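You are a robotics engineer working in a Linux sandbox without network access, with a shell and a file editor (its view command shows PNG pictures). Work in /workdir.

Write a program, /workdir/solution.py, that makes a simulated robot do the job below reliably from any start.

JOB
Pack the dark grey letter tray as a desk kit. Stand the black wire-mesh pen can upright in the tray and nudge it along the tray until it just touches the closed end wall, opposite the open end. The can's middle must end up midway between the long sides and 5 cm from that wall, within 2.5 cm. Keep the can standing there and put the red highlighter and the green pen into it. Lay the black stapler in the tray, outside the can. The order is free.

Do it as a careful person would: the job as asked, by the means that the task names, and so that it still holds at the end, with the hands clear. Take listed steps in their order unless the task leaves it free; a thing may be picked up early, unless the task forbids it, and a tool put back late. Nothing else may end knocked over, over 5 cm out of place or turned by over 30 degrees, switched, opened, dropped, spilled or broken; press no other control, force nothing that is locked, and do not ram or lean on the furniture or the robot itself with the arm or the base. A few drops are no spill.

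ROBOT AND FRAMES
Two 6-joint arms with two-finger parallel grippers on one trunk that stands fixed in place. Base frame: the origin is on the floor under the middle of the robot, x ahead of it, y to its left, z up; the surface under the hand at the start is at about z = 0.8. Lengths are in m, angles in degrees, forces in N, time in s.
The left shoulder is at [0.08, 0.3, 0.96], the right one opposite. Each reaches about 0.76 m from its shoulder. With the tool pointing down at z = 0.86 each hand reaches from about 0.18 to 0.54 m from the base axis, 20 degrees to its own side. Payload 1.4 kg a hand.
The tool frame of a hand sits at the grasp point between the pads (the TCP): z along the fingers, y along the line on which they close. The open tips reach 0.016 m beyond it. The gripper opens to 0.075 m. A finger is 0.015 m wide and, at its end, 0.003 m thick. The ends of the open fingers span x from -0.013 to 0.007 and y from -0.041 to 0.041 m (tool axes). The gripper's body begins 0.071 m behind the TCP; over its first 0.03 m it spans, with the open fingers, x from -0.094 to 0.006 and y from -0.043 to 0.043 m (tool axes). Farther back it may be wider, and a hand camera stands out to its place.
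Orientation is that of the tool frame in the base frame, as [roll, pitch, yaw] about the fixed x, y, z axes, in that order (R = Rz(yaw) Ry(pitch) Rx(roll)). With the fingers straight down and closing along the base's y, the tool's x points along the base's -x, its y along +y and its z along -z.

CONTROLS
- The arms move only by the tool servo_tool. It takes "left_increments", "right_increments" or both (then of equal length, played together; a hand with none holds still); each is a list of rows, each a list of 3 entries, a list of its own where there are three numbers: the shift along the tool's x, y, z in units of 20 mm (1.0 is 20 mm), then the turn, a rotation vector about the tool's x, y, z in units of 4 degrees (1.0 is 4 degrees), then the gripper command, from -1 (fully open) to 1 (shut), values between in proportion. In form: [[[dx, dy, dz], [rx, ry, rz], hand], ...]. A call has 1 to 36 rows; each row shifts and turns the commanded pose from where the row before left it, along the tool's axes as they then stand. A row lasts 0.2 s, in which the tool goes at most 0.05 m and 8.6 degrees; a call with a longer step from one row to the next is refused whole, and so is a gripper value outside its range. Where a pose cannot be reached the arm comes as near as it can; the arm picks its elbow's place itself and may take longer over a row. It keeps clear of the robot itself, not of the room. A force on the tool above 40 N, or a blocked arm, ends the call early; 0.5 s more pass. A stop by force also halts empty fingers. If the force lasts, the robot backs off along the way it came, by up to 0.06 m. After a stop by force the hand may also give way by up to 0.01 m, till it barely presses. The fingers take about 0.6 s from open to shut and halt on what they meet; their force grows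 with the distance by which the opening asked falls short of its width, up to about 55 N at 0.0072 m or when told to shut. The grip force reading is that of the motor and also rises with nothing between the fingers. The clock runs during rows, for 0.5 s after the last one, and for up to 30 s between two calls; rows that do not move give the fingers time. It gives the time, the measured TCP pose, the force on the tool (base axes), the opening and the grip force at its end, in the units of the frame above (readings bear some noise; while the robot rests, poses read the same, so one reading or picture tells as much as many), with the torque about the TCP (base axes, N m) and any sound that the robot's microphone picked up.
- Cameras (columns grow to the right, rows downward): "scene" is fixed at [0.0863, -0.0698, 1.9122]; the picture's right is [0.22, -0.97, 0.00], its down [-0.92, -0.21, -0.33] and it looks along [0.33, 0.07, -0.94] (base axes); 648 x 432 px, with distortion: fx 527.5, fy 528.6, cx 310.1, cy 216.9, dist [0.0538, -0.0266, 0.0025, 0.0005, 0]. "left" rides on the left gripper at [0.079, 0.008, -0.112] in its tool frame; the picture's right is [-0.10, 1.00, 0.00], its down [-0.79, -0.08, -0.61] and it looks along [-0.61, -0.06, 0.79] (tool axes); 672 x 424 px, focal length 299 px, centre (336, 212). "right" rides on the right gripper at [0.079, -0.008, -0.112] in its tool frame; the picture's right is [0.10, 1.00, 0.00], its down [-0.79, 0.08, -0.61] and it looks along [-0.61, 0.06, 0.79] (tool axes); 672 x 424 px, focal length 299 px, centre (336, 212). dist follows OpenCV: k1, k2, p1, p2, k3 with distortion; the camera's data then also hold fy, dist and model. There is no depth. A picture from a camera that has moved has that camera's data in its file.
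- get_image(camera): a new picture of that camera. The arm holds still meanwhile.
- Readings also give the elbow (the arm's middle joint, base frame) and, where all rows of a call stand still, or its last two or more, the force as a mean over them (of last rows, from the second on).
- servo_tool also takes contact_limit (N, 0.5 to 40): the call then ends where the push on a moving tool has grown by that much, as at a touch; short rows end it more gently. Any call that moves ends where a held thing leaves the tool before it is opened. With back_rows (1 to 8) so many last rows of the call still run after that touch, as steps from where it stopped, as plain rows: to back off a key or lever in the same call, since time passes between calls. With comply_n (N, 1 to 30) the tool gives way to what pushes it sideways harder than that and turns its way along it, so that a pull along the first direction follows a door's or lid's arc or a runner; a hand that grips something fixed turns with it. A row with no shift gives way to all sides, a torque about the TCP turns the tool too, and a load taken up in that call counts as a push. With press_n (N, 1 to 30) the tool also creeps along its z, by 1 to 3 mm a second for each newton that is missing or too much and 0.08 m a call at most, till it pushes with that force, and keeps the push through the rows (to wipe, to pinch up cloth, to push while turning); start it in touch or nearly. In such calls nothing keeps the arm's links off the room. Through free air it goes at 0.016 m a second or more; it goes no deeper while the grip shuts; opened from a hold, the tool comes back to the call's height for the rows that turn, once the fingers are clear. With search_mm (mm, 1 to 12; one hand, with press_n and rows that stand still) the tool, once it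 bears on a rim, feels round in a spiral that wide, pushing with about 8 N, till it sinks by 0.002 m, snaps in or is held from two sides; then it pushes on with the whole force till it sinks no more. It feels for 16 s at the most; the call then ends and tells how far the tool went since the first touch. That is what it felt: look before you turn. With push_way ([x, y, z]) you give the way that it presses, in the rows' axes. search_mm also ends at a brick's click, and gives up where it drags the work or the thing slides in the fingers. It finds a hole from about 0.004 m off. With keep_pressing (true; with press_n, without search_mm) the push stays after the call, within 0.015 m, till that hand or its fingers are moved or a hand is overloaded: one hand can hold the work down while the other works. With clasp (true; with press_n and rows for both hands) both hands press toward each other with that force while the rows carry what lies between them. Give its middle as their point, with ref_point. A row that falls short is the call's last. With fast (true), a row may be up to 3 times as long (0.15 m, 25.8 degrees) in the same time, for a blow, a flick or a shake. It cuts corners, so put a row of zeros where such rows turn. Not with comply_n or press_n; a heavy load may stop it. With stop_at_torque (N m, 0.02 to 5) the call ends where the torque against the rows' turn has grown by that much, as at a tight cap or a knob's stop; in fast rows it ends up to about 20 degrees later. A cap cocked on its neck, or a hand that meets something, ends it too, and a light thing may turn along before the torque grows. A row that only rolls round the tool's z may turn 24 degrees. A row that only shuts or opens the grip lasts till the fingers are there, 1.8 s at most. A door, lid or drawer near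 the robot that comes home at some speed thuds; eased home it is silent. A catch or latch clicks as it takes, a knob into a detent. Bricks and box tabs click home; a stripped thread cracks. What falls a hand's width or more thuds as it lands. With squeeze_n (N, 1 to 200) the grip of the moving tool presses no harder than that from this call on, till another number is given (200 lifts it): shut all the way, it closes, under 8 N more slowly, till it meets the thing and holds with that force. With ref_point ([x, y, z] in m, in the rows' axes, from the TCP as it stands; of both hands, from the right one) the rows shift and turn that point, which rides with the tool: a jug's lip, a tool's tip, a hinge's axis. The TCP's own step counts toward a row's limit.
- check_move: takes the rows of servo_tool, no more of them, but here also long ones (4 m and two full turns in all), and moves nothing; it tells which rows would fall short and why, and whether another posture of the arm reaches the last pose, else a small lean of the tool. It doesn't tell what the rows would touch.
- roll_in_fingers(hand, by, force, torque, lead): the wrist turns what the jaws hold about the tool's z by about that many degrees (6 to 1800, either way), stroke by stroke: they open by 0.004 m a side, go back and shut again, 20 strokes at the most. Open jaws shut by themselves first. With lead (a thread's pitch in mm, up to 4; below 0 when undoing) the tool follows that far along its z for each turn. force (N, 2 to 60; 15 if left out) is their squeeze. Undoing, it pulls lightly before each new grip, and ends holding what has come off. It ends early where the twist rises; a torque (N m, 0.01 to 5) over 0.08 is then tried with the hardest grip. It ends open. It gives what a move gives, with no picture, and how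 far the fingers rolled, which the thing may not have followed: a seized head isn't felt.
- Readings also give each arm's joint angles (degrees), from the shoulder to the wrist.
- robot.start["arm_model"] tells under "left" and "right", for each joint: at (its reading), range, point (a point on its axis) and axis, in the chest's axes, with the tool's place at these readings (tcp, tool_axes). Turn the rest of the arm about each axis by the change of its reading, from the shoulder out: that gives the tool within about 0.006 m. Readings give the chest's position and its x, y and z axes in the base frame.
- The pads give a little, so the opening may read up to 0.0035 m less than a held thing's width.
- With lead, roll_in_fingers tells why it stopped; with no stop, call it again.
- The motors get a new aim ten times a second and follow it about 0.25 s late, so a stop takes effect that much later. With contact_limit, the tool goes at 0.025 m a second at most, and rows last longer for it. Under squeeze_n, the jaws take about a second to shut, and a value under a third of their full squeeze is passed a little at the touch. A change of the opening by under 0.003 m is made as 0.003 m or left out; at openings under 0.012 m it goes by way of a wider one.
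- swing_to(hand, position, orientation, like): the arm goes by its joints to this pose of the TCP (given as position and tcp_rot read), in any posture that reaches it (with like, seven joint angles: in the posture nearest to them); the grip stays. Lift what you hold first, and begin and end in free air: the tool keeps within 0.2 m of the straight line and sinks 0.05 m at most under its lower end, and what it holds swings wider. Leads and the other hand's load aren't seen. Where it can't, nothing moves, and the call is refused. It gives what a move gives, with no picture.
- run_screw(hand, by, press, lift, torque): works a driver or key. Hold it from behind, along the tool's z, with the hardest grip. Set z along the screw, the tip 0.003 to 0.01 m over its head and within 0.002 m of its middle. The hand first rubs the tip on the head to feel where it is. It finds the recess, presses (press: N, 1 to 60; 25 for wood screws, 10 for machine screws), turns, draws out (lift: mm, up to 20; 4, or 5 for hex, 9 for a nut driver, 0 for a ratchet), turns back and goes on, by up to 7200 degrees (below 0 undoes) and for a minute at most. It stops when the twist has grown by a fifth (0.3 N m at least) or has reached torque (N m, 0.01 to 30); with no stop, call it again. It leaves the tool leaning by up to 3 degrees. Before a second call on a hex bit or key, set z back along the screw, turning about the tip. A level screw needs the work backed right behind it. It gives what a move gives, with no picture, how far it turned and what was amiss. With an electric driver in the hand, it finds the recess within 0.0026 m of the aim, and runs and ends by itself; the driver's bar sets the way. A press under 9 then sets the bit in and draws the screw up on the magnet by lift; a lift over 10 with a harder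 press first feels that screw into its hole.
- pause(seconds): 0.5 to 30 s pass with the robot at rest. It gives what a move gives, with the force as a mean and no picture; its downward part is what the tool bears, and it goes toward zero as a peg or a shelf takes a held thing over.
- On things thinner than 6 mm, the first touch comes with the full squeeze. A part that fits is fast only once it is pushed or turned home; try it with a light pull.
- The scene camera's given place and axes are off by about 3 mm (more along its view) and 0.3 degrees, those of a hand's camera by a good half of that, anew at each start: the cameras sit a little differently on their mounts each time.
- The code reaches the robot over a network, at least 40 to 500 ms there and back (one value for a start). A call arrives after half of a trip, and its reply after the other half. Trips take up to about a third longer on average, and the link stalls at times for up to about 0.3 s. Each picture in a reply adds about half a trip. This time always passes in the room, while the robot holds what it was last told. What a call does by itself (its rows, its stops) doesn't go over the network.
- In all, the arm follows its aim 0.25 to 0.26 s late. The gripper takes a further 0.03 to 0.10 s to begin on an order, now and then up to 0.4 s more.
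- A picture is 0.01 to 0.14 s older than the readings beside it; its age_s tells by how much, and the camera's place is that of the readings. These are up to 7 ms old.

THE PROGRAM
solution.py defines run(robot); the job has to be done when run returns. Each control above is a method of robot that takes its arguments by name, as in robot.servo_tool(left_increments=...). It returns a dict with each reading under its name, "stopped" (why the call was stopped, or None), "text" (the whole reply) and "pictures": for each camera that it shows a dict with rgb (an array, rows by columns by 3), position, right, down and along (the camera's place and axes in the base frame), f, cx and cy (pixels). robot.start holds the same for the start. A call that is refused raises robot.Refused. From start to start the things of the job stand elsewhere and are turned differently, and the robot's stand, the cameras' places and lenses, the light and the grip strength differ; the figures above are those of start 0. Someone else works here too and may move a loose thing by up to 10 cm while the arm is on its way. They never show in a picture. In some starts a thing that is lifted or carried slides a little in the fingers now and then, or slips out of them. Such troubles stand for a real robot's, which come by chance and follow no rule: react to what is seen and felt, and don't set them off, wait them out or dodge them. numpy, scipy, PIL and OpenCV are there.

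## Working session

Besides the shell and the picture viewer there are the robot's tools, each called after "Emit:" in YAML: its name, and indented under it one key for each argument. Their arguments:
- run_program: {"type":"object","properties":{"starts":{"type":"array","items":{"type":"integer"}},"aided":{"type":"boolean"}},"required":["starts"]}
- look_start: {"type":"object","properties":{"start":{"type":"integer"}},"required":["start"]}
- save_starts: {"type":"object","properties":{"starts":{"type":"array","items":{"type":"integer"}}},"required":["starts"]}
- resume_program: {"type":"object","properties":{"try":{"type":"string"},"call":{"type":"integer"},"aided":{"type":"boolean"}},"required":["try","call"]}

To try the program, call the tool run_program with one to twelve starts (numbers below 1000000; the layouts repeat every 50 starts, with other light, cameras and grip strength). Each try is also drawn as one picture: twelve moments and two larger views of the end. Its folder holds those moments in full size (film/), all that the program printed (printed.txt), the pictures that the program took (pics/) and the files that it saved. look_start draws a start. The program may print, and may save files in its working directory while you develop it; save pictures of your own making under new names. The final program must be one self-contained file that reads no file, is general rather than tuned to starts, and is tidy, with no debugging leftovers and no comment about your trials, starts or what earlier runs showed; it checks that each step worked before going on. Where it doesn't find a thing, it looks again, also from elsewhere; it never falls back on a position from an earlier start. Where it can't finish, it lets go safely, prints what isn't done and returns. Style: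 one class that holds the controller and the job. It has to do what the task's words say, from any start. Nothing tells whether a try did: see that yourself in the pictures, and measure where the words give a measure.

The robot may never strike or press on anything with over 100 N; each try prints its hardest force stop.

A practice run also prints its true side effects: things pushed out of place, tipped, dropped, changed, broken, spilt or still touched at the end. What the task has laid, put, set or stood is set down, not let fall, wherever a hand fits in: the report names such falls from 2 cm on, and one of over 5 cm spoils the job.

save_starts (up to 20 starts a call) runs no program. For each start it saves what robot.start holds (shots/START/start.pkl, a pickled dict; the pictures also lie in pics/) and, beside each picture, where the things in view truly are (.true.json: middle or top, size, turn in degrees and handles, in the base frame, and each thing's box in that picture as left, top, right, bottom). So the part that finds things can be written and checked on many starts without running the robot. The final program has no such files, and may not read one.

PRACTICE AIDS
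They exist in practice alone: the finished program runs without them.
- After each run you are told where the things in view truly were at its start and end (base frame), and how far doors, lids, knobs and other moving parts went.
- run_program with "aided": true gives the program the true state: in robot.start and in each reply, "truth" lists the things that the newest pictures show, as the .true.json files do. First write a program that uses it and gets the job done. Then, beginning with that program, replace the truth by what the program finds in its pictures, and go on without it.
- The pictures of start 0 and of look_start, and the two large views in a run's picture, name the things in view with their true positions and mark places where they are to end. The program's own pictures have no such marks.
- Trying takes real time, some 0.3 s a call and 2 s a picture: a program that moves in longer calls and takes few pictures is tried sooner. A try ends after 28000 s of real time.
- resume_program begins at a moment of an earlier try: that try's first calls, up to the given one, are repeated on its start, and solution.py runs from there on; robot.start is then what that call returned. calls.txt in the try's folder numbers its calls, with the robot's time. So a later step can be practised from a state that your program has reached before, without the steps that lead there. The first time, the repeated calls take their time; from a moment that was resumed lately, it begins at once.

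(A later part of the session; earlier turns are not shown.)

```bash
cd /workdir && ls && wc -l src/*.py && cat dev/build.sh && cat src/a_head.py src/b_motion.py
```

```text
dev
pics
runs
shots
solution.py
src
src_mid
src_v1
start0
v
  113 src/a_head.py
  295 src/b_motion.py
  386 src/c_vision.py
  316 src/d_job.py
  114 src/e_tail.py
 1224 total
#!/bin/sh
cd /workdir; cat src/a_head.py src/b_motion.py src/c_vision.py src/d_job.py src/e_tail.py > solution.py
[ "$1" = debug ] && cat dev/debug.py >> solution.py
python3 -c "import ast;ast.parse(open('solution.py').read())"; wc -l solution.py
"""Packs a letter tray as a desk kit: pen can against the closed end, two pens in the can, stapler beside it.

The job runs as a loop: look at the table, do the first step that is still open, look again.
Poses are 4 x 4 matrices in the base frame, lengths are in m and angles in degrees. A thing's frame
lies under its middle, with x along it (for the tray: toward the closed end). An arm's angles are
azimuth, shoulder, elbow, wrist pitch, wrist swing and roll.
"""
from collections import Counter
from types import SimpleNamespace as Record

import cv2
import numpy as np
from numpy.linalg import inv, norm
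from scipy.optimize import least_squares
from scipy.spatial.transform import Rotation

TABLE = 0.8
TRAY_FLOOR, TRAY_HEIGHT = 0.004, 0.072
TRAY_OUTSIDE, TRAY_INSIDE = np.array([0.17, 0.125]), np.array([0.1625, 0.1175])
CAN_RADIUS, CAN_BORE, CAN_HEIGHT, CAN_FLOOR = 0.04, 0.036, 0.098, 0.003
CAN_AT_WALL = TRAY_INSIDE[0] - CAN_RADIUS
SIZES = {'highlighter': (0.122, 0.017, 0.017), 'pen': (0.142, 0.01, 0.01), 'stapler': (0.15, 0.038, 0.058)}
PENS = ('highlighter', 'pen')
STEPS = ('can', 'nudge', 'stapler', 'highlighter', 'pen', 'inspection')

# Per thing: the opening to come down with, the opening to let go with, the squeeze (N) and the lift.
HANDLING = {
    'can': Record(opening=0.052, release=0.036, squeeze=35, lift=0.09),
    'highlighter': Record(opening=0.042, release=0.036, squeeze=25, lift=0.07),
    'pen': Record(opening=0.036, release=0.03, squeeze=25, lift=0.07),
    'stapler': Record(opening=0.07, release=0.058, squeeze=45, lift=0.09),
}

FULL_OPENING, FINGERTIP = 0.075, 0.016
SHOULDER_AHEAD, ELBOW_STRAIGHT, WRIST_LENGTH, WRIST_TO_TCP = 0.02, 13.8, 0.0741, (0.0445, 0, 0.166)
LOWEST = np.array([-100, -80, ELBOW_STRAIGHT + 8, -86, -86, -116])
HIGHEST = np.array([100, 110, 165, 86, 86, 116])
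OFFSET_SPREAD = np.array([1.2, 1.0, 1.4, 2.4, 2.2, 3.2])
OFFSET_DRIFT = np.array([0.5, 0.5, 0.6, 0.8, 0.8, 1.0])
POSTURE_WEIGHTS = np.array([1, 1, 1, 0.6, 0.6, 0.4])
UNFIT = 11
RUN_UP, OVERSHOOT = 0.016, 0.005
DOWN = np.diag([-1., 1, -1, 1])
DARK, BLACK, RED, GREEN = range(4)

# Per thing: the colour map, its level and the height at which a core of some radius is filled with that level, the
# steps of a search in place and turn, and the scores from which a fit counts where it was expected and elsewhere.
LOOKS = {
    'tray': Record(colour=DARK, level=0.55, height=0.03, core=0.11, fill=0.3, step=0.014, turn=6, sure=0.3, found=0.35),
    'can': Record(colour=BLACK, level=0.6, height=0.004, core=0.016, fill=0.9, step=0.004, turn=360, sure=0.22, found=0.3),
    'stapler': Record(colour=BLACK, level=0.6, height=0.03, core=0.008, fill=0.9, step=0.007, turn=8, sure=0.26, found=0.5),
    'highlighter': Record(colour=RED, level=0.65, height=0.008, core=0, fill=0.9, step=0.004, turn=8, sure=0.35, found=0.45),
    'pen': Record(colour=GREEN, level=0.7, height=0.005, core=0, fill=0.9, step=0.004, turn=6, sure=0.3, found=0.45),
}


def pose(x=0., y=0., z=0., yaw=0., pitch=0., roll=0.):
    """Poses with R = Rz(yaw) Ry(pitch) Rx(roll); the arguments broadcast."""
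    x, y, z, *angles = np.broadcast_arrays(x, y, z, yaw, pitch, roll)
    (ca, cb, cc), (sa, sb, sc) = np.cos(np.radians(angles)), np.sin(np.radians(angles))
    zero = np.zeros(x.shape)
    return np.stack([ca * cb, ca * sb * sc - sa * cc, ca * sb * cc + sa * sc, x,
                     sa * cb, sa * sb * sc + ca * cc, sa * sb * cc - ca * sc, y,
                     -sb, cb * sc, cb * cc, z, zero, zero, zero, zero + 1], -1).reshape(x.shape + (4, 4))


def apply(poses, points):
    """Points (M x 3) carried by each of the poses."""
    return np.asarray(points) @ np.swapaxes(poses[..., :3, :3], -1, -2) + poses[..., None, :3, 3]


def spot(poses):
    """The position part of poses."""
    return poses[..., :3, 3]


def shift(vectors):
    """Poses that only translate."""
    return pose(*np.moveaxis(np.asarray(vectors, float), -1, 0))


def bearing(vectors):
    """The direction of vectors about the vertical."""
    return np.degrees(np.arctan2(vectors[..., 1], vectors[..., 0]))


def grid(*axes):
    """All combinations of the given values, as one flat array per axis."""
    return [axis.ravel() for axis in np.meshgrid(*axes, indexing='ij')]


def circle(radius, height, count):
    """Points on a level circle."""
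    angle = np.arange(count) * 2 * np.pi / count
    return np.c_[radius * np.cos(angle), radius * np.sin(angle), np.full(count, height)]


class DeskKit:
    """The controller of both arms and the job that they do."""

    def __init__(self, robot):
        self.robot = robot
        self.reading = robot.start
        self.random = np.random.default_rng(0)
        self.outlines = self.make_outlines()
        self.things = {}
        self.scores = {}
        self.done = set()
        self.front = None
        self.clutter = np.ones((120, 140))
        self.can_stands = None
        self.arms = [self.make_arm('left', 1), self.make_arm('right', -1)]

    # ------------------------------------------------------------------ kinematics

    def make_arm(self, name, side):
        """An arm's measures and running state. `offset` is its true angles less its read ones."""
        points = np.array(self.robot.start['arm_model'][name]['point'])
        arm = Record(name=name, side=side, root=self.robot.start['chest position'] + points[0] * [1, 1, 0],
                     upper=norm(points[3] - points[2]), fore=norm(points[4] - points[3]),
                     offset=np.zeros(6), doubt=np.diag(OFFSET_SPREAD ** 2), sighted=None,
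                     slack=np.zeros(6), lag=np.zeros(6), width=FULL_OPENING, load=None,
                     rest=np.array([55. * side, -20, 110, 60, 0, 0]))
        arm.aim = self.read_tool(arm)
        arm.angles = self.measure(arm)
        return arm

    def read_tool(self, arm):
        return pose(*self.reading[arm.name + '_position'], *self.reading[arm.name + '_tcp_rot'][::-1])

    def measure(self, arm):
        """The arm's true angles by the last reading."""
        return self.inverse(arm, self.read_tool(arm)) + arm.offset

    @staticmethod
    def chain(arm, angles):
        """The shoulder, the elbow, the wrist's pitch joint and the wrist's centre."""
        azimuth, shoulder, elbow, pitch = np.radians(np.moveaxis(angles, -1, 0)[:4])
        slopes = [np.pi / 2 + 0 * shoulder, shoulder, shoulder + elbow - np.radians(ELBOW_STRAIGHT),
                  shoulder + elbow + pitch]
        links = [length * np.stack([np.sin(slope) * np.cos(azimuth), np.sin(slope) * np.sin(azimuth), np.cos(slope)], -1)
                 for length, slope in zip((SHOULDER_AHEAD, arm.upper, arm.fore, WRIST_LENGTH), slopes)]
        return arm.root + np.cumsum(links, 0)

    def forward(self, arm, angles):
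        azimuth, shoulder, elbow, pitch, swing, roll = np.moveaxis(angles, -1, 0)
        wrist = pose(*np.moveaxis(self.chain(arm, angles)[-1], -1, 0), azimuth, shoulder + elbow + pitch - 180, swing)
        return wrist @ DOWN @ pose(yaw=roll) @ pose(*WRIST_TO_TCP)

    @staticmethod
    def inverse(arm, tools):
        """The angles for tool poses; out of reach, the elbow comes out straight."""
        axes = tools[..., :3, :3]
        wrist = spot(tools) - axes @ WRIST_TO_TCP - arm.root
        azimuth = np.arctan2(wrist[..., 1], wrist[..., 0])
        cos, sin = np.cos(azimuth), np.sin(azimuth)
        along = axes[..., 2]
        tilt = np.arctan2(along[..., 0] * cos + along[..., 1] * sin, -along[..., 2])
        swing = np.arcsin(np.clip(along[..., 1] * cos - along[..., 0] * sin, -1, 1))
        back = -np.stack([np.cos(tilt) * cos, np.cos(tilt) * sin, np.sin(tilt)], -1)
        roll = np.arctan2(-(back * axes[..., 1]).sum(-1), (back * axes[..., 0]).sum(-1))
        out = norm(wrist[..., :2], axis=-1) - SHOULDER_AHEAD - WRIST_LENGTH * np.sin(tilt)
        up = wrist[..., 2] + WRIST_LENGTH * np.cos(tilt)
        bend = np.arccos(np.clip((out ** 2 + up ** 2 - arm.upper ** 2 - arm.fore ** 2) / (2 * arm.upper * arm.fore), -1, 1))
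        shoulder = np.arctan2(out, up) - np.arctan2(arm.fore * np.sin(bend), arm.upper + arm.fore * np.cos(bend))
        elbow = bend + np.radians(ELBOW_STRAIGHT)
        return np.degrees(np.stack([azimuth, shoulder, elbow, np.pi - tilt - shoulder - elbow, swing, roll], -1))

    @staticmethod
    def leeway(arm, angles):
        """How far the angles keep from the nearest end of their ranges, both as read and as they are."""
        room = np.minimum(angles - np.maximum(arm.offset, 0) - LOWEST, HIGHEST + np.minimum(arm.offset, 0) - angles)
        return room.min(-1)

    # ------------------------------------------------------------------ motion

    def command(self, arm, rows, **options):
        """Plays rows of (shift, turn) with the arm's present opening; raises if the robot stops them."""
        grip = float(np.clip(1 - 2 * arm.width / FULL_OPENING, -1, 1))
        rows = [[list(step / 0.02), list(turn / 4), grip] for step, turn in rows]
        for first in range(0, len(rows), 36):
            self.reading = self.robot.servo_tool(**{arm.name + '_increments': rows[first:first + 36]}, **options)
            stop = self.reading['stopped']
            if stop:
                arm.aim, arm.angles = self.read_tool(arm), self.measure(arm)
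                arm.slack, arm.lag = np.zeros(6), np.zeros(6)
                if arm.load and 'left the tool' in stop:
                    self.unload(arm)
                raise RuntimeError('the %s arm was stopped: %s' % (arm.name, stop[:120]))

    def follow(self, arm, path, pace, touching=False):
        """Moves along a path of true angles, leading each joint by its dead band and by how it lagged last time."""
        path = np.vstack([arm.angles, path])
        tools = self.forward(arm, path)
        steps = inv(tools[:-1]) @ tools[1:]
        turns = np.degrees(Rotation.from_matrix(steps[:, :3, :3]).magnitude())
        progress = np.r_[0, np.cumsum(np.maximum(norm(spot(steps), axis=1) / pace, turns / 5) + 1e-9)]
        share = np.linspace(0, 1, int(1.2 * progress[-1]) + 3)[1:]
        eased = (share - 0.1 * np.sin(2 * np.pi * share)) * progress[-1]
        rows = []
        for angles in np.stack([np.interp(eased, progress, joint) for joint in path.T], -1):
            arm.slack = np.clip(arm.slack + (angles - arm.angles) / 0.12, -1, 1)
            arm.lag = arm.lag * np.exp(-norm((angles - arm.angles) * POSTURE_WEIGHTS) / 120)
            dead_band = np.array([0.2, np.interp(angles[1], [-20, 60], [0.35, 0.95]), 0.45, 0.4, 0.2, 0.15])
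            aim = self.forward(arm, angles - arm.offset + arm.lag + dead_band * arm.slack)
            step = inv(arm.aim) @ aim
            turn = Rotation.from_matrix(step[:3, :3]).as_rotvec()
            parts = int(max(norm(spot(step)) / 0.048, np.degrees(norm(turn)) / 8.3)) + 1
            rows += [(Rotation.from_rotvec(-turn * part / parts).apply(spot(step) / parts), np.degrees(turn) / parts)
                     for part in range(parts)]
            arm.aim, arm.angles = aim, angles
        self.command(arm, rows)
        if not touching:
            found = self.measure(arm)
            arm.lag, arm.angles = np.clip(arm.lag + arm.angles - found, -4, 4), found

    def slide(self, arm, tools, pace=0.012, touching=False):
        """Moves through tool poses that lie close together, fading out how far the hand is off the first."""
        path = self.inverse(arm, tools)
        if self.leeway(arm, path).min() < -4:
            raise RuntimeError('the %s arm does not reach far enough' % arm.name)
        self.follow(arm, path + np.outer(np.linspace(1, 0, len(path)), arm.angles - path[0]), pace, touching)

    def travel(self, arm, goal):
        """Goes to the given angles by the clearest of a number of paths: raised, swung early or late, or bowed."""
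        span = goal - arm.angles
        share = np.linspace(0, 1, int(np.abs(span * POSTURE_WEIGHTS).max() / 1.5) + 12)
        ends = self.clearance(arm, np.array([arm.angles, goal]))
        allowed = np.minimum(0.035, np.minimum(ends[0] + 0.15 * share, ends[1] + 0.15 * (1 - share)))
        shapes = np.outer([0, 2, 4, 7, 10, 14, 20], [0, -1, 0, 0.5, 0, 0, 0])
        options = []
        for spread in (0.5, 1, 1, 0.6, 0.4, 0.3, 0):
            bows, delays = shapes[:, :6], shapes[:, 6].clip(-0.9, 0.9)
            warp = np.multiply.outer(np.outer(delays, np.minimum(share, 1 - share)), [-1, 1, 1, 1, 1, 1])
            bow = np.minimum(1, 1.5 * np.sin(np.pi * share))[:, None] * bows[:, None]
            paths = arm.angles + (share[:, None] + warp) * span + bow
            paths[:, :-1] = np.clip(paths[:, :-1], LOWEST + arm.offset, HIGHEST + arm.offset)
            lack = (allowed - self.clearance(arm, paths.reshape(-1, 6)).reshape(len(shapes), -1)).max(1)
            options += zip(np.maximum(lack, 0) / 0.001 + norm(bows, axis=1) / 5 + np.abs(delays), lack, paths, shapes)
            _, lack, path, shape = min(options, key=lambda option: option[0])
            if lack < 0.004:
                break
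            shapes = self.random.normal(shape, spread * np.array([8, 10, 14, 12, 6, 0, 0.7]), (50, 7))
        if lack > 0.02:
            raise RuntimeError('no clear way for the %s arm' % arm.name)
        self.follow(arm, path, 0.02 if arm.load else 0.03)

    def jaws(self, arm, width, **options):
        """Sets the opening and returns what it reads then."""
        arm.width = width
        self.command(arm, [(np.zeros(3), np.zeros(3))] * 2, **options)
        return self.reading[arm.name + '_opening']

    def ascent(self, arm, tools, way, give, shares):
        """Poses along `way` from the tools; `give` leans and draws in the far end so that it stays in reach."""
        shares = np.reshape(shares, (-1,) + (1,) * (tools.ndim - 2))
        pivot = shift(spot(tools)) @ pose(yaw=bearing(spot(tools) - arm.root))
        lean = pose(x=-0.0015 * give * shares ** 2, pitch=-give * shares ** 2)
        return shift(shares[..., None] * way) @ pivot @ lean @ inv(pivot) @ tools

    def way_out(self, arm, tool, way):
        """The straightest reachable run of poses from the tool pose along `way`."""
        runs = [self.ascent(arm, tool, np.asarray(way), give, np.linspace(0, 1, 16)) for give in (0, 3, 6, 10, 15, 22)]
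        return max(runs, key=lambda run: min(self.leeway(arm, self.inverse(arm, run[1:])).min(), 3))

    def withdraw(self, arm, way):
        self.slide(arm, self.way_out(arm, self.forward(arm, arm.angles), way), 0.015)

    def rise(self, arm):
        """Lifts the fingers and their load above the things on the table."""
        tool = self.forward(arm, arm.angles)
        lowest = spot(tool)[2] - FINGERTIP
        if arm.load:
            lowest = min(lowest, apply(tool @ inv(arm.load.grasp), self.balls(arm.load.name)[0])[:, 2].min())
        if lowest < TABLE + 0.115:
            self.withdraw(arm, [0, 0, TABLE + 0.14 - lowest])

    def park(self, arm):
        """Folds the arm away to its side."""
        if np.abs(arm.angles - arm.rest).max() > 10:
            self.rise(arm)
            self.travel(arm, arm.rest)

    # ------------------------------------------------------------------ room and clearance

    @staticmethod
    def finger_points(widths, count):
        """Points on the edges and backs of both fingers, in the tool frame, for each opening."""
        depth = FINGERTIP - 0.068 * np.linspace(0, 1, count) ** 1.3
        stations = [-0.052, -0.04, -0.018, FINGERTIP]
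        slant = np.interp(depth, stations, [-0.094, -0.065, -0.04, -0.006])
        thick = np.interp(depth, stations, [0.027, 0.027, 0.011, 0.003])
        finger = np.vstack([np.c_[0.006 + across * (slant - 0.006), out * thick, depth]
                            for across, out in ((0, 0), (0, 1), (0.5, 1), (1, 0.7), (1, 0))])
        finger = finger + np.multiply.outer(widths, [0, 0.5, 0])[..., None, :]
        return np.concatenate([finger, finger * [1, -1, 1]], -2)

    def arm_parts(self, arm, angles):
        """Groups of balls (centres, radius) that cover the arm up to the roots of the fingers."""
        tools, (shoulder, elbow, wrist, centre) = self.forward(arm, angles), self.chain(arm, angles)
        share = np.linspace(0, 1, 5)[:, None]
        body = np.stack(grid([-0.076, -0.044, -0.012], [-0.028, 0, 0.028], [-0.078]), -1)
        return [(apply(tools, body), 0.023),
                (apply(tools, [[-0.0445, 0, -0.11], [-0.0445, 0, -0.14]]), 0.035),
                (apply(tools, [[x, 0.008 * arm.side, -0.118] for x in (0, 0.017, 0.034, 0.051, 0.068)]), 0.009),
                (apply(tools, [[0.085, 0.008 * arm.side, -0.118]]), 0.018)] + [
            (start[..., None, :] + share * (end - start)[..., None, :], 0.045)
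            for start, end in ((centre, wrist), (wrist, elbow), (elbow, shoulder))]

    @staticmethod
    def balls(name):
        """Centres and radius of balls that stand for a carried thing."""
        if name == 'can':
            return np.vstack([circle(CAN_RADIUS - 0.004, z, 14) for z in (0.004, 0.05, CAN_HEIGHT - 0.004)]), 0.004
        length, width, height = SIZES[name]
        x, z = grid(np.linspace(width - length, length - width, 12) / 2, np.unique([width / 2, height - width / 2]))
        return np.c_[x, 0 * x, z], width / 2

    def obstacles(self):
        """Boxes (name, frame, half size): the things, the robot's stand, and the sides where other gear may stand."""
        boxes = []

        def add(name, frame, low, high):
            boxes.append((name, frame @ shift(np.add(low, high) / 2), np.abs(np.subtract(high, low)) / 2))

        add('stand', np.eye(4), (-0.3, -0.42, 0), (0.14, 0.42, 0.895))
        add('stand', np.eye(4), (-0.1, -0.06, 0), (0.06, 0.06, 2))
        left, right, back = 0.15, -0.15, 0.7
        for name, frame in self.things.items():
            if name in SIZES and not (name in PENS and name in self.done):
                add(name, frame, np.multiply(SIZES[name], [-0.5, -0.5, 0]), np.multiply(SIZES[name], [0.5, 0.5, 1]))
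            reach = np.stack(grid([-1, 1], [-1, 1], [0]), -1) * ([*TRAY_OUTSIDE, 0] if name == 'tray' else 0.05)
            x, y, _ = apply(frame, reach).T
            left, right, back = max(left, y.max()), min(right, y.min()), max(back, x.max())
        if 'tray' in self.things:
            tray, (x, y), (inner_x, inner_y) = self.things['tray'], TRAY_OUTSIDE, TRAY_INSIDE
            add('floor', tray, (-x, -y, 0), (x, y, TRAY_FLOOR))
            add('tray', tray, (inner_x, -y, 0), (x, y, TRAY_HEIGHT))
            add('tray', tray, (-x, -y, 0), (-inner_x, y, 0.024))
            for side in (-1, 1):
                add('tray', tray, (-x, side * inner_y, 0), (x, side * y, TRAY_HEIGHT))
                add('tray', tray, (-x, side * (y - 0.035), 0), (-inner_x, side * y, TRAY_HEIGHT))
        add('gear', np.eye(4), (0.48, max(left + 0.03, 0.32), 0), (2, 2, 2))
        add('gear', np.eye(4), (0.68, left + 0.02, 0), (2, 2, TABLE + 0.2))
        add('gear', np.eye(4), (0.56, -2, 0), (2, right - 0.04, TABLE + 0.13))
        add('gear', np.eye(4), (back + 0.05, -2, 0), (2, 2, 2))
        return boxes

    def distance(self, points, skip=()):
        """The distance of points from everything on the table and from the table itself."""
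        points = points.astype(np.float32)
        gap = points[..., 2] - (-1 if 'table' in skip else TABLE)
        for name, frame, half in self.obstacles():
            if name not in skip:
                beyond = np.abs(apply(inv(frame).astype(np.float32), points)) - half.astype(np.float32)
                outside = np.maximum(beyond, 0) ** 2
                inside = np.minimum(np.maximum(np.maximum(beyond[..., 0], beyond[..., 1]), beyond[..., 2]), 0)
                gap = np.minimum(gap, np.sqrt(outside[..., 0] + outside[..., 1] + outside[..., 2]) + inside)
        if 'can' in self.things and 'can' not in skip:
            x, y, z = np.moveaxis(apply(inv(self.things['can']), points), -1, 0)
            aside, above = np.abs(np.hypot(x, y) - CAN_RADIUS + 0.0015), np.maximum(np.abs(z - CAN_HEIGHT / 2) - CAN_HEIGHT / 2, 0)
            gap = np.minimum(gap, np.hypot(aside, above) - 0.0015)
            if self.done & set(PENS) and 'pens' not in skip:
                gap = np.minimum(gap, np.hypot(aside, np.maximum(z - CAN_HEIGHT - 0.025, 0)) - 0.015)
        return gap

    def clearance(self, arm, angles, width=None, load=None, touch=()):
        """The least gap around the arm and its load. The fingers and the load may meet what `touch` names."""
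        load = load or arm.load
        held = (load.name,) if load else ()
        tools = self.forward(arm, angles)
        fingers = apply(tools, self.finger_points(arm.width if width is None else width, 8))
        gap = self.distance(fingers, held + touch).min(-1)
        parts = self.arm_parts(arm, angles)
        centres = np.concatenate([part for part, _ in parts], -2)[..., :-2, :]
        radii = np.concatenate([np.full(part.shape[-2], radius) for part, radius in parts])[:-2]
        other = next(other for other in self.arms if other is not arm)
        around = np.minimum(self.distance(centres, held), np.hypot(
            np.maximum(self.from_clutter(centres), 0), np.maximum(centres[..., 2] - TABLE - 0.03, 0)))
        around = np.minimum(around, norm(centres - self.chain(other, other.angles)[-1], axis=-1) - 0.17)
        around = np.minimum(around, norm(centres - arm.root, axis=-1) - 0.06)
        gap = np.minimum(gap, (around - radii).min(-1))
        if load:
            centres, radius = self.balls(load.name)
            gap = np.minimum(gap, self.distance(apply(tools @ inv(load.grasp), centres), held + touch).min(-1) - radius)
        return gap

    def rate(self, arm, tools, width, touch, name=None, grasps=None, way=(0, 0, 0.08)):
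        """The cost of working at each tool pose (over UNFIT where it can't be done), with `name` held by `grasps`."""
        shape = tools.shape[:-2]
        tools = tools.reshape(-1, 4, 4)
        way = np.broadcast_to(way, shape + (3,)).reshape(-1, 3)
        angles = self.inverse(arm, tools)
        room = self.leeway(arm, angles)
        cost = np.full(len(tools), np.inf)
        for chunk in np.array_split(np.flatnonzero(room > 0), np.count_nonzero(room > 0) // 1000 + 1):
            if not len(chunk):
                continue
            above = np.max([self.leeway(arm, self.inverse(arm, self.ascent(arm, tools[chunk], way[chunk], give, 1.)[0]))
                            - give / 2 for give in (0, 6, 15)], 0)
            load = name and Record(name=name, grasp=np.broadcast_to(grasps, shape + (4, 4)).reshape(-1, 4, 4)[chunk])
            gap = self.clearance(arm, angles[chunk], np.broadcast_to(width, shape).ravel()[chunk], load, touch)
            strain = (np.maximum(1 - room[chunk] / 12, 0) ** 2 + np.maximum(1 - above / 5, 0) ** 2 / 4
                      + (angles[chunk, 4] / 100) ** 2 + (angles[chunk, 5] / 250) ** 2)
            squeeze = 5 * np.maximum(1 - gap / 0.024, 0) ** 2 + 2000 * np.maximum(0.004 - gap, 0)
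            cost[chunk] = np.where(above > -7, strain + squeeze, np.inf)
        return cost.reshape(shape)
```

```bash
cd /workdir && cat src/c_vision.py
```

```text
    # ------------------------------------------------------------------ pictures

    @staticmethod
    def make_outlines():
        """Each thing's outline as probes: a cross-section, the edge's direction, the thickness behind it, a colour."""
        def section(x, radius, height):
            return circle(radius, x, 20)[:, [2, 0, 1]] + [0, 0, height]

        def rod(first, last, count, radius, colour):
            return [(section(x, radius, radius), [way, 0, 0], radius, colour)
                    for x in np.linspace(first, last, count) for way in (-1, 1)]

        def ends(first, last, radius, height, colour):
            return [(section(x, radius, height), [0, way, 0], 0.02, colour) for x, way in ((first, -1), (last, 1))] * 3

        length, width = TRAY_OUTSIDE - 0.001
        walls = ([(x, side * width, -side, 0) for side in (-1, 1) for x in np.linspace(-0.15, 0.15, 12)]
                 + [(length, y, 0, 1) for y in np.linspace(-0.105, 0.105, 10)] + [(-length, y, 0, -1) for y in (-0.108, 0.108)])
        tray = [([[x, y, TRAY_HEIGHT], point], [a, b, 0], 0.05, DARK) for x, y, a, b in walls
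                for point in ([x, y, TRAY_HEIGHT], [x - 0.006 * b, y + 0.006 * a, 0])]
        tray += [([[0.006 - length, y, 0], [0.005 - length, y, 0.02]], [0, -1, 0], 0.05, DARK) for y in np.linspace(-0.075, 0.075, 18)]
        can = []
        for x, y, _ in circle(1, 0, 24):
            rim = [[r * x, r * y, z] for r in (0.037, CAN_RADIUS) for z in (0.092, CAN_HEIGHT)]
            base = [[r * x, r * y, z] for r in (-CAN_RADIUS, CAN_RADIUS) for z in (0, 0.007)]
            can += [(rim, [-y, x, 0], 0.002, BLACK), (rim, [y, -x, 0], 0.002, BLACK), (base, [-y, x, 0], 0.02, BLACK)]
        stapler = []
        for x in np.linspace(-0.06, 0.06, 12):
            top, half = 0.0578 - 0.125 * x - 1.36 * x ** 2, 0.018 - 0.36 * x ** 2
            cut = ((0.0195, 0.002), (half, top - 0.011), (half - 0.0025, top - 0.007), (0.004, top))
            stapler += [([[x, side * y, z] for side in (-1, 1) for y, z in cut], [way, 0, 0], 0.019, BLACK) for way in (-1, 1)]
        for way, cut in ((-1, ((0.0755, 0.002), (0.07, 0.047), (0.0646, 0.055))), (1, ((0.075, 0.002), (0.073, 0.032), (0.067, 0.042)))):
            stapler += [(np.resize([[way * x, y, z] for x, z in cut], (8, 3)), [0, way, 0], 0.03, BLACK)
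                        for y in (-0.008, -0.003, 0.003, 0.008)]
        highlighter = (rod(-0.046, 0.01, 9, 0.0078, RED) + rod(0.023, 0.054, 5, 0.0083, RED)
                       + ends(-0.054, 0.06, 0.0056, 0.008, RED) + ends(0.018, 0.0145, 0, 0.015, RED))
        pen = (rod(-0.052, -0.019, 6, 0.0045, GREEN) + rod(-0.006, 0.018, 5, 0.0048, GREEN) + rod(0.029, 0.05, 4, 0.005, BLACK)
               + ends(-0.06, 0.022, 0.0035, 0.005, GREEN))
        probes = dict(tray=tray, can=can, stapler=stapler, highlighter=highlighter, pen=pen)
        return {name: Record(**dict(zip(('points', 'along', 'depth', 'colour'), map(np.array, zip(*rows)))))
                for name, rows in probes.items()}

    def white(self, camera):
        """The colour that the pale table top has in a camera."""
        rgb = self.robot.start['pictures'][camera]['rgb'].reshape(-1, 3).astype(np.float32)
        pale = rgb[np.ptp(rgb, axis=1) <= 0.2 * rgb.mean(1)]
        return np.median(pale[pale.mean(1) >= np.percentile(pale.mean(1), 60)], 0)

    def look(self, arm=None):
        """A view from the scene camera or from a hand: its true pose, three colour maps and what the robot hides."""
        camera = arm.name if arm else 'scene'
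        picture = self.robot.get_image(camera=camera)['pictures'][camera]
        rgb, focal, centre = picture['rgb'].astype(np.float32), picture['f'], (picture['cx'], picture['cy'])
        if 'dist' in picture:
            lens, ideal = [np.array([[focal, 0, centre[0]], [0, fy, centre[1]], [0, 0, 1]]) for fy in (picture.get('fy', focal), focal)]
            maps = cv2.initUndistortRectifyMap(lens, np.array(picture['dist'], float), None, ideal, rgb.shape[1::-1], cv2.CV_32FC1)
            rgb = cv2.remap(rgb, *maps, cv2.INTER_CUBIC, borderMode=cv2.BORDER_REPLICATE).clip(0, 255)
        rgb = cv2.GaussianBlur(rgb, (0, 0), 0.6) / self.white(camera)
        red, green, blue = np.moveaxis(rgb + 0.03, 2, 0)
        given = shift(picture['position'])
        given[:3, :3] = np.transpose([picture['right'], picture['down'], picture['along']])
        light = np.minimum(rgb.mean(2), 0.8) + 0.03
        bluish = np.clip((cv2.GaussianBlur(2 * blue / (red + green), (0, 0), 0.8) - 1.025) / 0.07, 0, 1)
        view = Record(focal=focal, centre=np.array(centre), pose=given, blurred={}, maps=np.array([
            light, light + (0.83 - light) * bluish, np.minimum(np.maximum(green, blue) / red, 0.95),
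            np.minimum(np.maximum(red, blue) / green, 0.97) ** 2], np.float32))
        if arm:
            view.angles, view.mount = self.measure(arm) - arm.offset, inv(self.read_tool(arm)) @ given
            view.pose = self.camera_pose(arm, view, arm.offset)
        view.hidden = self.robot_mask(view)
        return view

    def camera_pose(self, arm, view, offset):
        return self.forward(arm, view.angles + offset) @ view.mount

    @staticmethod
    def project(view, points, camera=None):
        """Pixels of points; those behind the camera land far outside the picture."""
        points = np.asarray(points, float)
        local = apply(inv(view.pose if camera is None else camera), points.reshape(-1, 3)).reshape(points.shape)
        return local[..., :2] / np.maximum(local[..., 2:], 1e-3) * view.focal + view.centre

    def paint(self, view, mask, centres, radius):
        """Marks the hull of some balls in a mask."""
        around = circle(radius, 0, 8) @ view.pose[:3, :3].T
        centres = centres[apply(inv(view.pose), centres)[:, 2] > 0.02]
        if len(centres):
            pixels = self.project(view, centres[:, None] + around).reshape(-1, 2)
            cv2.fillConvexPoly(mask, cv2.convexHull(pixels.clip(-9000, 9000).astype(np.int32)), 1)

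    def robot_mask(self, view):
        mask = np.zeros(view.maps.shape[1:], np.uint8)
        for arm in self.arms:
            angles = self.measure(arm)
            tool = self.forward(arm, angles)
            own = norm(spot(view.pose) - spot(tool)) < 0.16
            parts = self.arm_parts(arm, angles)[:1 if own else None]
            fingers = apply(tool, self.finger_points(self.reading[arm.name + '_opening'], 8))
            for centres, radius in parts + [(finger, 0) for finger in np.split(fingers, 2)]:
                self.paint(view, mask, centres, radius + (0.004 if own else 0.012))
            if arm.load:
                centres, radius = self.balls(arm.load.name)
                self.paint(view, mask, apply(tool @ inv(arm.load.grasp), centres), radius + 0.006)
        return mask

    # ------------------------------------------------------------------ finding things

    @staticmethod
    def trace(view, outline, frames):
        """For things at the frames: each probe's pixel, its outward normal, its depth and which of its points is outermost."""
        local = (inv(view.pose) @ frames).astype(np.float32)
        points = apply(local, outline.points.reshape(-1, 3).astype(np.float32)).reshape((-1,) + outline.points.shape)
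        depth = np.maximum(points[..., 2], 0.01)
        x, y = points[..., 0] / depth, points[..., 1] / depth
        along = outline.along.astype(np.float32) @ np.swapaxes(local[:, :3, :3], 1, 2)
        normal = np.stack([y[..., 0] * along[..., 2] - along[..., 1], along[..., 0] - x[..., 0] * along[..., 2]], -1)
        normal /= norm(normal, axis=-1, keepdims=True) + 1e-6
        outermost = (x * normal[..., :1] + y * normal[..., 1:]).argmax(-1)[..., None]
        pixels = np.concatenate([np.take_along_axis(axis, outermost, -1) for axis in (x, y)], -1)
        return pixels * view.focal + view.centre, normal, depth[..., 0], outermost[..., 0]

    @staticmethod
    def sample(view, pixels, colour, blur=0):
        """Map values at pixels; not a number where the robot hides them or the picture ends."""
        if blur not in view.blurred:
            maps = np.array([cv2.GaussianBlur(layer, (0, 0), blur) if blur else layer for layer in view.maps])
            maps[:, view.hidden > 0] = maps[:, 0] = maps[:, -1] = np.nan
            view.blurred[blur] = maps.reshape(-1, maps.shape[2])
        rows = view.maps.shape[1]
        x, y = pixels[..., 0].clip(-9, 9000), pixels[..., 1].clip(0, rows - 1) + colour * rows
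        return cv2.remap(view.blurred[blur], x.astype(np.float32), y.astype(np.float32), cv2.INTER_LINEAR, borderValue=np.nan)

    def match(self, view, name, frames, gap):
        """How well the thing's outline fits at each frame (0 to 1), looking `gap` pixels to both sides, and the share seen."""
        outline = self.outlines[name]
        pixels, normal, depth, _ = self.trace(view, outline, frames)
        blur = round(gap / 3, 1) if gap > 2 else 0
        inward = np.minimum(gap, outline.depth * view.focal / depth)[..., None]
        outer = self.sample(view, pixels + gap * normal, outline.colour, blur)
        inner = self.sample(view, pixels - inward * normal, outline.colour, blur)
        contrast = np.clip(1.5 * (outer - inner) / np.maximum(outer, inner), -0.3, 1)
        seen = np.isfinite(contrast)
        return np.where(seen, contrast, 0.2).mean(1), seen.mean(1)

    def judge(self, view, name, frame, gap):
        """A fit: its frame, how well all of the outline and the part in view fit, and whether that will do."""
        (whole,), (seen,) = self.match(view, name, frame[None], gap)
        score = (whole - 0.2 * (1 - seen)) / max(seen, 0.01)
        return Record(frame=frame, whole=whole, score=score, seen=seen, sure=score > LOOKS[name].sure and seen > 0.12)

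    def climb(self, score, spread, gaps, count=120, rounds=5):
        """Maximises score(changes, gap) over changes of about `spread`, from coarse gaps to fine ones."""
        best, scatter = np.zeros(len(spread)), np.diag(np.square(spread))
        for gap in np.repeat(gaps, rounds):
            tries = self.random.multivariate_normal(best, scatter, count, method='eigh')
            tries[0] = best
            elite = tries[np.argsort(-score(tries, gap))[:count // 6]]
            scatter = 0.3 * scatter + 0.7 * (elite - best).T @ (elite - best) / len(elite)
            best = np.average(elite, 0, np.arange(len(elite), 0, -1))
        return best

    def refine(self, view, name, frame, reach, turn, pull=0.002):
        """The best fit within about `reach` and `turn` of a frame."""
        scale = view.focal / norm(spot(frame) - spot(view.pose))
        fine = max(1.5, 0.0015 * scale)
        spread = np.array([reach, reach, 1e-6, turn if name != 'can' else 1e-6])

        def score(changes, gap):
            return self.match(view, name, frame @ pose(*changes.T), gap)[0] - pull * ((changes / spread) ** 2).sum(1)

        best = self.climb(score, spread, np.geomspace(max(fine, 0.9 * reach * scale), fine, 3))
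        return self.judge(view, name, frame @ pose(*best), fine)

    def search(self, view, name, low=(0.18, -0.5), high=(0.95, 0.55)):
        """Fits of the thing anywhere between two corners on the table, the best first."""
        look = LOOKS[name]
        cells = np.stack(np.meshgrid(*[np.arange(a, b, look.step) for a, b in zip(low, high)], [TABLE], indexing='ij'), -1)[:, :, 0]
        value = self.sample(view, self.project(view, cells + [0, 0, look.height]), look.colour)
        kernel = cv2.getStructuringElement(cv2.MORPH_ELLIPSE, (2 * int(look.core / look.step) + 1,) * 2)
        likely = cv2.filter2D((value < look.level).astype(np.float32), -1, kernel / kernel.sum()) > look.fill
        if not likely.any():
            return []
        index, yaw = grid(np.arange(np.count_nonzero(likely)), np.arange(0., 360, look.turn))
        frames = pose(*cells[likely][index].T, yaw)
        gap = max(2, 0.9 * look.step * view.focal / norm(spot(frames).mean(0) - spot(view.pose)))
        score = np.concatenate([self.match(view, name, part, gap)[0] for part in np.array_split(frames, len(frames) // 2000 + 1)])
        fits = []
        for _ in range(5):
            best = frames[score.argmax()]
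            fits.append(self.refine(view, name, best, look.step, look.turn / 2, 0))
            for seen in (best, fits[-1].frame):
                score[(norm(spot(frames) - spot(seen), axis=1) < 0.03) & (frames[:, :3, 0] @ seen[:3, 0] > 0.8)] = -1
        return sorted(fits, key=lambda fit: -fit.whole)

    def find_in_can(self, view, name):
        """The fit of a pen that stands in the can, scored by the share of its coloured part that shows, or None."""
        length, width, _ = SIZES[name]
        radius = (CAN_BORE - width / 2) * self.random.uniform(0, 1, (2, 4000)) ** 0.3
        turn = self.random.uniform(0, 2 * np.pi, (2, 4000))
        foot, rim = np.stack([radius * np.cos(turn), radius * np.sin(turn), 0 * turn + [[CAN_FLOOR], [CAN_HEIGHT]]], -1)
        axis = (rim - foot) / norm(rim - foot, axis=1, keepdims=True)
        along = axis * self.random.choice([-1, 1], (4000, 1))
        frames = (self.things['can'] @ shift(foot + length / 2 * axis)
                  @ pose(yaw=bearing(along), pitch=-np.degrees(np.arcsin(along[:, 2]))) @ pose(z=-width / 2))
        points = np.linspace([-0.055, 0, width / 2], [0.055 if name == 'highlighter' else 0.02, 0, width / 2], 20)
        value = self.sample(view, self.project(view, apply(frames, points)), LOOKS[name].colour)
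        score = np.clip(np.nan_to_num(LOOKS[name].level + 0.15 - value) / 0.25, 0, 1).mean(1)
        return Record(frame=frames[score.argmax()], score=score.max()) if score.max() > 0.3 else None

    def find_resting(self, view, name):
        """The best fit of a thing on the table or in the tray, the nearer to where it was the better, or None."""
        known = self.things.get(name)
        middle, reach = (np.array([0.48, 0, TABLE]), 0.35) if known is None else (spot(known), 0.12)
        options = []
        for fit in self.search(view, name):
            worth = min(fit.score, fit.whole + 0.15) - 1.5 * max(norm((spot(fit.frame) - middle)[:2]) - reach, 0)
            turned = name == 'tray' and known is not None and fit.frame[:3, 0] @ known[:3, 0] < 0.5
            if worth > LOOKS[name].found and not turned:
                options.append((worth, fit))
        if name in self.standing():
            fit = self.refine(view, name, known, 0.006, 3)
            if fit.score > 0.8 * LOOKS[name].found and fit.seen > 0.3:
                options.append((min(fit.score, fit.whole + 0.15) + 0.05, fit))
        if not options:
            return None
        frame = max(options, key=lambda option: option[0])[1].frame
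        height = TABLE + TRAY_FLOOR * (name != 'tray' and self.in_tray(frame))
        return self.refine(view, name, pose(z=height - spot(frame)[2]) @ frame, 0.002, 1)

    def locate(self, view, name):
        """Looks for a thing in a view and notes its place. Returns its score, 0 if it isn't found."""
        if name in PENS and self.done and 'can' in self.things:
            around = Record(**{**vars(view), 'blurred': {}, 'hidden': view.hidden.copy()})
            hull = np.vstack([circle(CAN_RADIUS, 0, 12), circle(0.06, 0.135, 12)])
            self.paint(around, around.hidden, apply(self.things['can'], hull), 0.004)
            fit = self.find_resting(around, name) or self.find_in_can(view, name)
            if not fit and name in self.done:
                return 0.01
        else:
            fit = self.find_resting(view, name)
        if not fit:
            return 0
        self.things[name] = fit.frame
        return fit.score

    def map_clutter(self, view):
        """Notes how far each table cell is from anything dark or coloured that is not one of the job's things."""
        ours = np.zeros_like(view.hidden)
        for name, frame in self.things.items():
            corners = np.stack(grid([-1, 1], [-1, 1], [0, 1]), -1) * [*TRAY_OUTSIDE, TRAY_HEIGHT]
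            centres, radius = (corners, 0) if name == 'tray' else self.balls(name)
            self.paint(view, ours, apply(frame, centres), radius + 0.012)
        cells = np.stack(np.meshgrid(np.arange(120) / 100, np.arange(-70, 70) / 100, [TABLE + 0.01], indexing='ij'), -1)[:, :, 0]
        pixels = self.project(view, cells)
        dark, red, green = [self.sample(view, pixels, colour) for colour in (DARK, RED, GREEN)]
        other = ~((dark > 0.5) & (red > 0.8) & (green > 0.75)) & (cells[..., 0] > self.front - 0.03)
        other &= cv2.remap(ours, *np.moveaxis(pixels, -1, 0).astype(np.float32), cv2.INTER_NEAREST) == 0
        other = cv2.morphologyEx(other.astype(np.uint8), cv2.MORPH_OPEN, np.ones((2, 2), np.uint8))
        self.clutter = cv2.distanceTransform(1 - other, cv2.DIST_L2, 5) / 100

    def from_clutter(self, points):
        """The level distance of points from the clutter."""
        cell = np.clip(np.round(points[..., :2] * 100).astype(int) + [0, 70], 0, np.subtract(self.clutter.shape, 1))
        return self.clutter[cell[..., 0], cell[..., 1]] - 0.005

    # ------------------------------------------------------------------ hand cameras

    def viewpoint(self, arm, points, near=None):
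        """A free posture, close to `near`, from which the hand camera has a good view of the points."""
        view, middle = self.look(arm), np.mean(points, 0)
        leash = 40
        if near is None:
            near, leash = np.array([bearing(middle - arm.root), 25, 70, 45, 0, 0]), 150
        spread = np.outer(self.random.choice([0.25, 0.5, 1, 2], 8000), [8, 14, 18, 22, 14, 20])
        angles = np.vstack([near, self.random.normal(near, spread)])
        tools = self.forward(arm, angles)
        local = apply(inv(tools @ view.mount), points)
        view.hidden = cv2.dilate(np.pad(view.hidden[1:-1, 1:-1], 1, constant_values=1), np.ones((31, 31)))
        pixels = local[..., :2] / np.maximum(local[..., 2:], 1e-3) * view.focal + view.centre
        shown = np.isfinite(self.sample(view, pixels, DARK)).mean(1)
        line = spot(tools @ view.mount) - middle
        distance = norm(line, axis=1)
        cost = norm((angles - near) * POSTURE_WEIGHTS, axis=1) / leash - 4 * shown + distance / 0.3 - line[:, 2] / distance
        high = spot(tools)[:, 2] > min(spot(tools[0])[2] - 0.001, TABLE + 0.14)
        good = np.flatnonzero(high & (self.leeway(arm, angles) > 2) & (shown > 0.1))
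        good = good[np.argsort(cost[good])[:1000]]
        gap = self.clearance(arm, angles[good])
        if not np.any(gap > 0.02):
            raise RuntimeError('the %s hand has no place to look from' % arm.name)
        return angles[good[np.argmin(cost[good] + 40 * np.maximum(0.04 - gap, 0) + 100 * (gap <= 0.02))]]

    def show(self, arm, name, near=None):
        """Shows a thing to the hand camera and sights it. Returns the view."""
        points = self.outlines[name].points[::4, 1]
        self.travel(arm, self.viewpoint(arm, apply(self.things[name], points), near))
        return self.sight(arm, name)

    def find_edges(self, view, name, frame):
        """The outline's points that lie near a clear edge, their normals and where along these the edge is."""
        outline = self.outlines[name]
        pixels, normal, _, outermost = [part[0] for part in self.trace(view, outline, frame[None])]
        steps = np.arange(-5, 5.1, 0.5)
        profile = self.sample(view, pixels[:, None] + steps[:, None] * normal[:, None], outline.colour[:, None])
        rise = profile[:, 4:] - profile[:, :-4]
        good = np.isfinite(rise).all(1) & (np.nan_to_num(rise).max(1) > 0.1)
        weight = np.maximum(rise[good] - 0.6 * rise[good].max(1, keepdims=True), 0)
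        return (outline.points[np.arange(len(good)), outermost][good], normal[good],
                (pixels * normal).sum(1)[good] + weight @ steps[2:-2] / weight.sum(1))

    def misses(self, view, edges, frame, camera=None):
        """How far a thing at a frame misses the edges found, with far misses counting less."""
        points, normal, found = edges
        miss = (self.project(view, apply(frame, points), camera) * normal).sum(1) - found
        return miss / (1 + (miss / 2) ** 2) ** 0.35 / 2.5

    def sight(self, arm, target):
        """Corrects the arm's offsets and the things' places by a hand's view. Returns the view with each thing's fit.

        The offsets drift with the posture, so the doubt about them grows on the way from one sighting to the next.
        """
        view = self.look(arm)
        away = 0 if arm.sighted is None else norm((view.angles - arm.sighted) * POSTURE_WEIGHTS)
        root = np.linalg.cholesky(arm.doubt + np.diag(OFFSET_DRIFT ** 2) * min(0.1 + away / 50, 2))
        frames = {name: frame for name, frame in self.standing().items() if self.match(view, name, frame[None], 2)[1] > 0.1}

        def warp(scaled):
            return view.pose @ inv(self.camera_pose(arm, view, arm.offset + scaled @ root.T))

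        def score(scaled, gap):
            warps = warp(scaled)
            return sum(self.match(view, name, warps @ frame, gap)[0] * (1 if name in (target, 'tray') else 0.4)
                       for name, frame in frames.items()) - 0.004 * (scaled ** 2).sum(1)

        tries = np.array([self.climb(score, np.full(6, size), gaps, 200, 5)
                          for size, gaps in ((1.5, (24, 12, 6, 3)), (1, (16, 8, 4, 2.5)), (0.7, (8, 5, 3, 2.5)))])
        scaled = tries[score(tries, 3).argmax()]
        view.fits = {name: self.refine(view, name, warp(scaled) @ frame, 0.002, 1, 0.01) for name, frame in frames.items()}
        edges = {name: self.find_edges(view, name, fit.frame) for name, fit in view.fits.items() if fit.sure}
        if sum(len(points) for points, _, _ in edges.values()) < 12:
            return view

        def places(values):
            return {name: frames[name] @ pose(*change * [0.002, 0.002, 0.0007, 0.3 if name == 'tray' else 1.5])
                    for name, change in zip(edges, values[6:].reshape(-1, 4))}

        def errors(values):
            camera = self.camera_pose(arm, view, arm.offset + root @ values[:6])
            return np.concatenate([values] + [self.misses(view, edges[name], frame, camera)
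                                              for name, frame in places(values).items()])

        best = least_squares(errors, np.r_[scaled, np.zeros(4 * len(edges))], max_nfev=20)
        self.things.update(places(best.x))
        arm.offset, arm.angles = arm.offset + root @ best.x[:6], arm.angles + root @ best.x[:6]
        arm.doubt, arm.sighted = root @ inv(best.jac.T @ best.jac)[:6, :6] @ root.T, view.angles
        view.pose = self.camera_pose(arm, view, arm.offset)
        return view

    def sight_load(self, arm):
        """Measures how the load sits in the fingers. Returns how far it has moved in them; raises if it isn't there."""
        load, arm.load = arm.load, None
        view = self.look(arm)
        arm.load = load
        tool = self.forward(arm, self.measure(arm))
        spread = np.array([0.004, 0.001, 0.003, 2, 7, 4 if load.name == 'can' else 1.5])

        def frames(scaled):
            return tool @ pose(*(scaled * spread).T) @ inv(load.grasp)

        def score(scaled, gap):
            return self.match(view, load.name, frames(scaled), gap)[0] - 0.004 * (scaled ** 2).sum(1)

        tries = np.array([self.climb(score, np.ones(6), gaps, 200) for gaps in ((30, 14, 7, 4), (14, 8, 5, 4))])
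        scaled = tries[score(tries, 4).argmax()]
        if not self.judge(view, load.name, frames(scaled), 4).sure:
            raise RuntimeError('the %s is not seen in the fingers' % load.name)
        edges = self.find_edges(view, load.name, frames(scaled))
        scaled = least_squares(lambda values: np.r_[values, 5 * self.misses(view, edges, frames(values))], scaled).x
        points = self.balls(load.name)[0]
        moved = norm(apply(frames(scaled), points) - apply(frames(np.zeros(6)), points), axis=1).max()
        load.grasp = inv(frames(scaled)) @ tool
        return moved

    def standing(self):
        """The things that rest on the table or in the tray."""
        held = [arm.load.name for arm in self.arms if arm.load]
        return {name: frame for name, frame in self.things.items() if name not in held and frame[2, 2] > 0.99}
```

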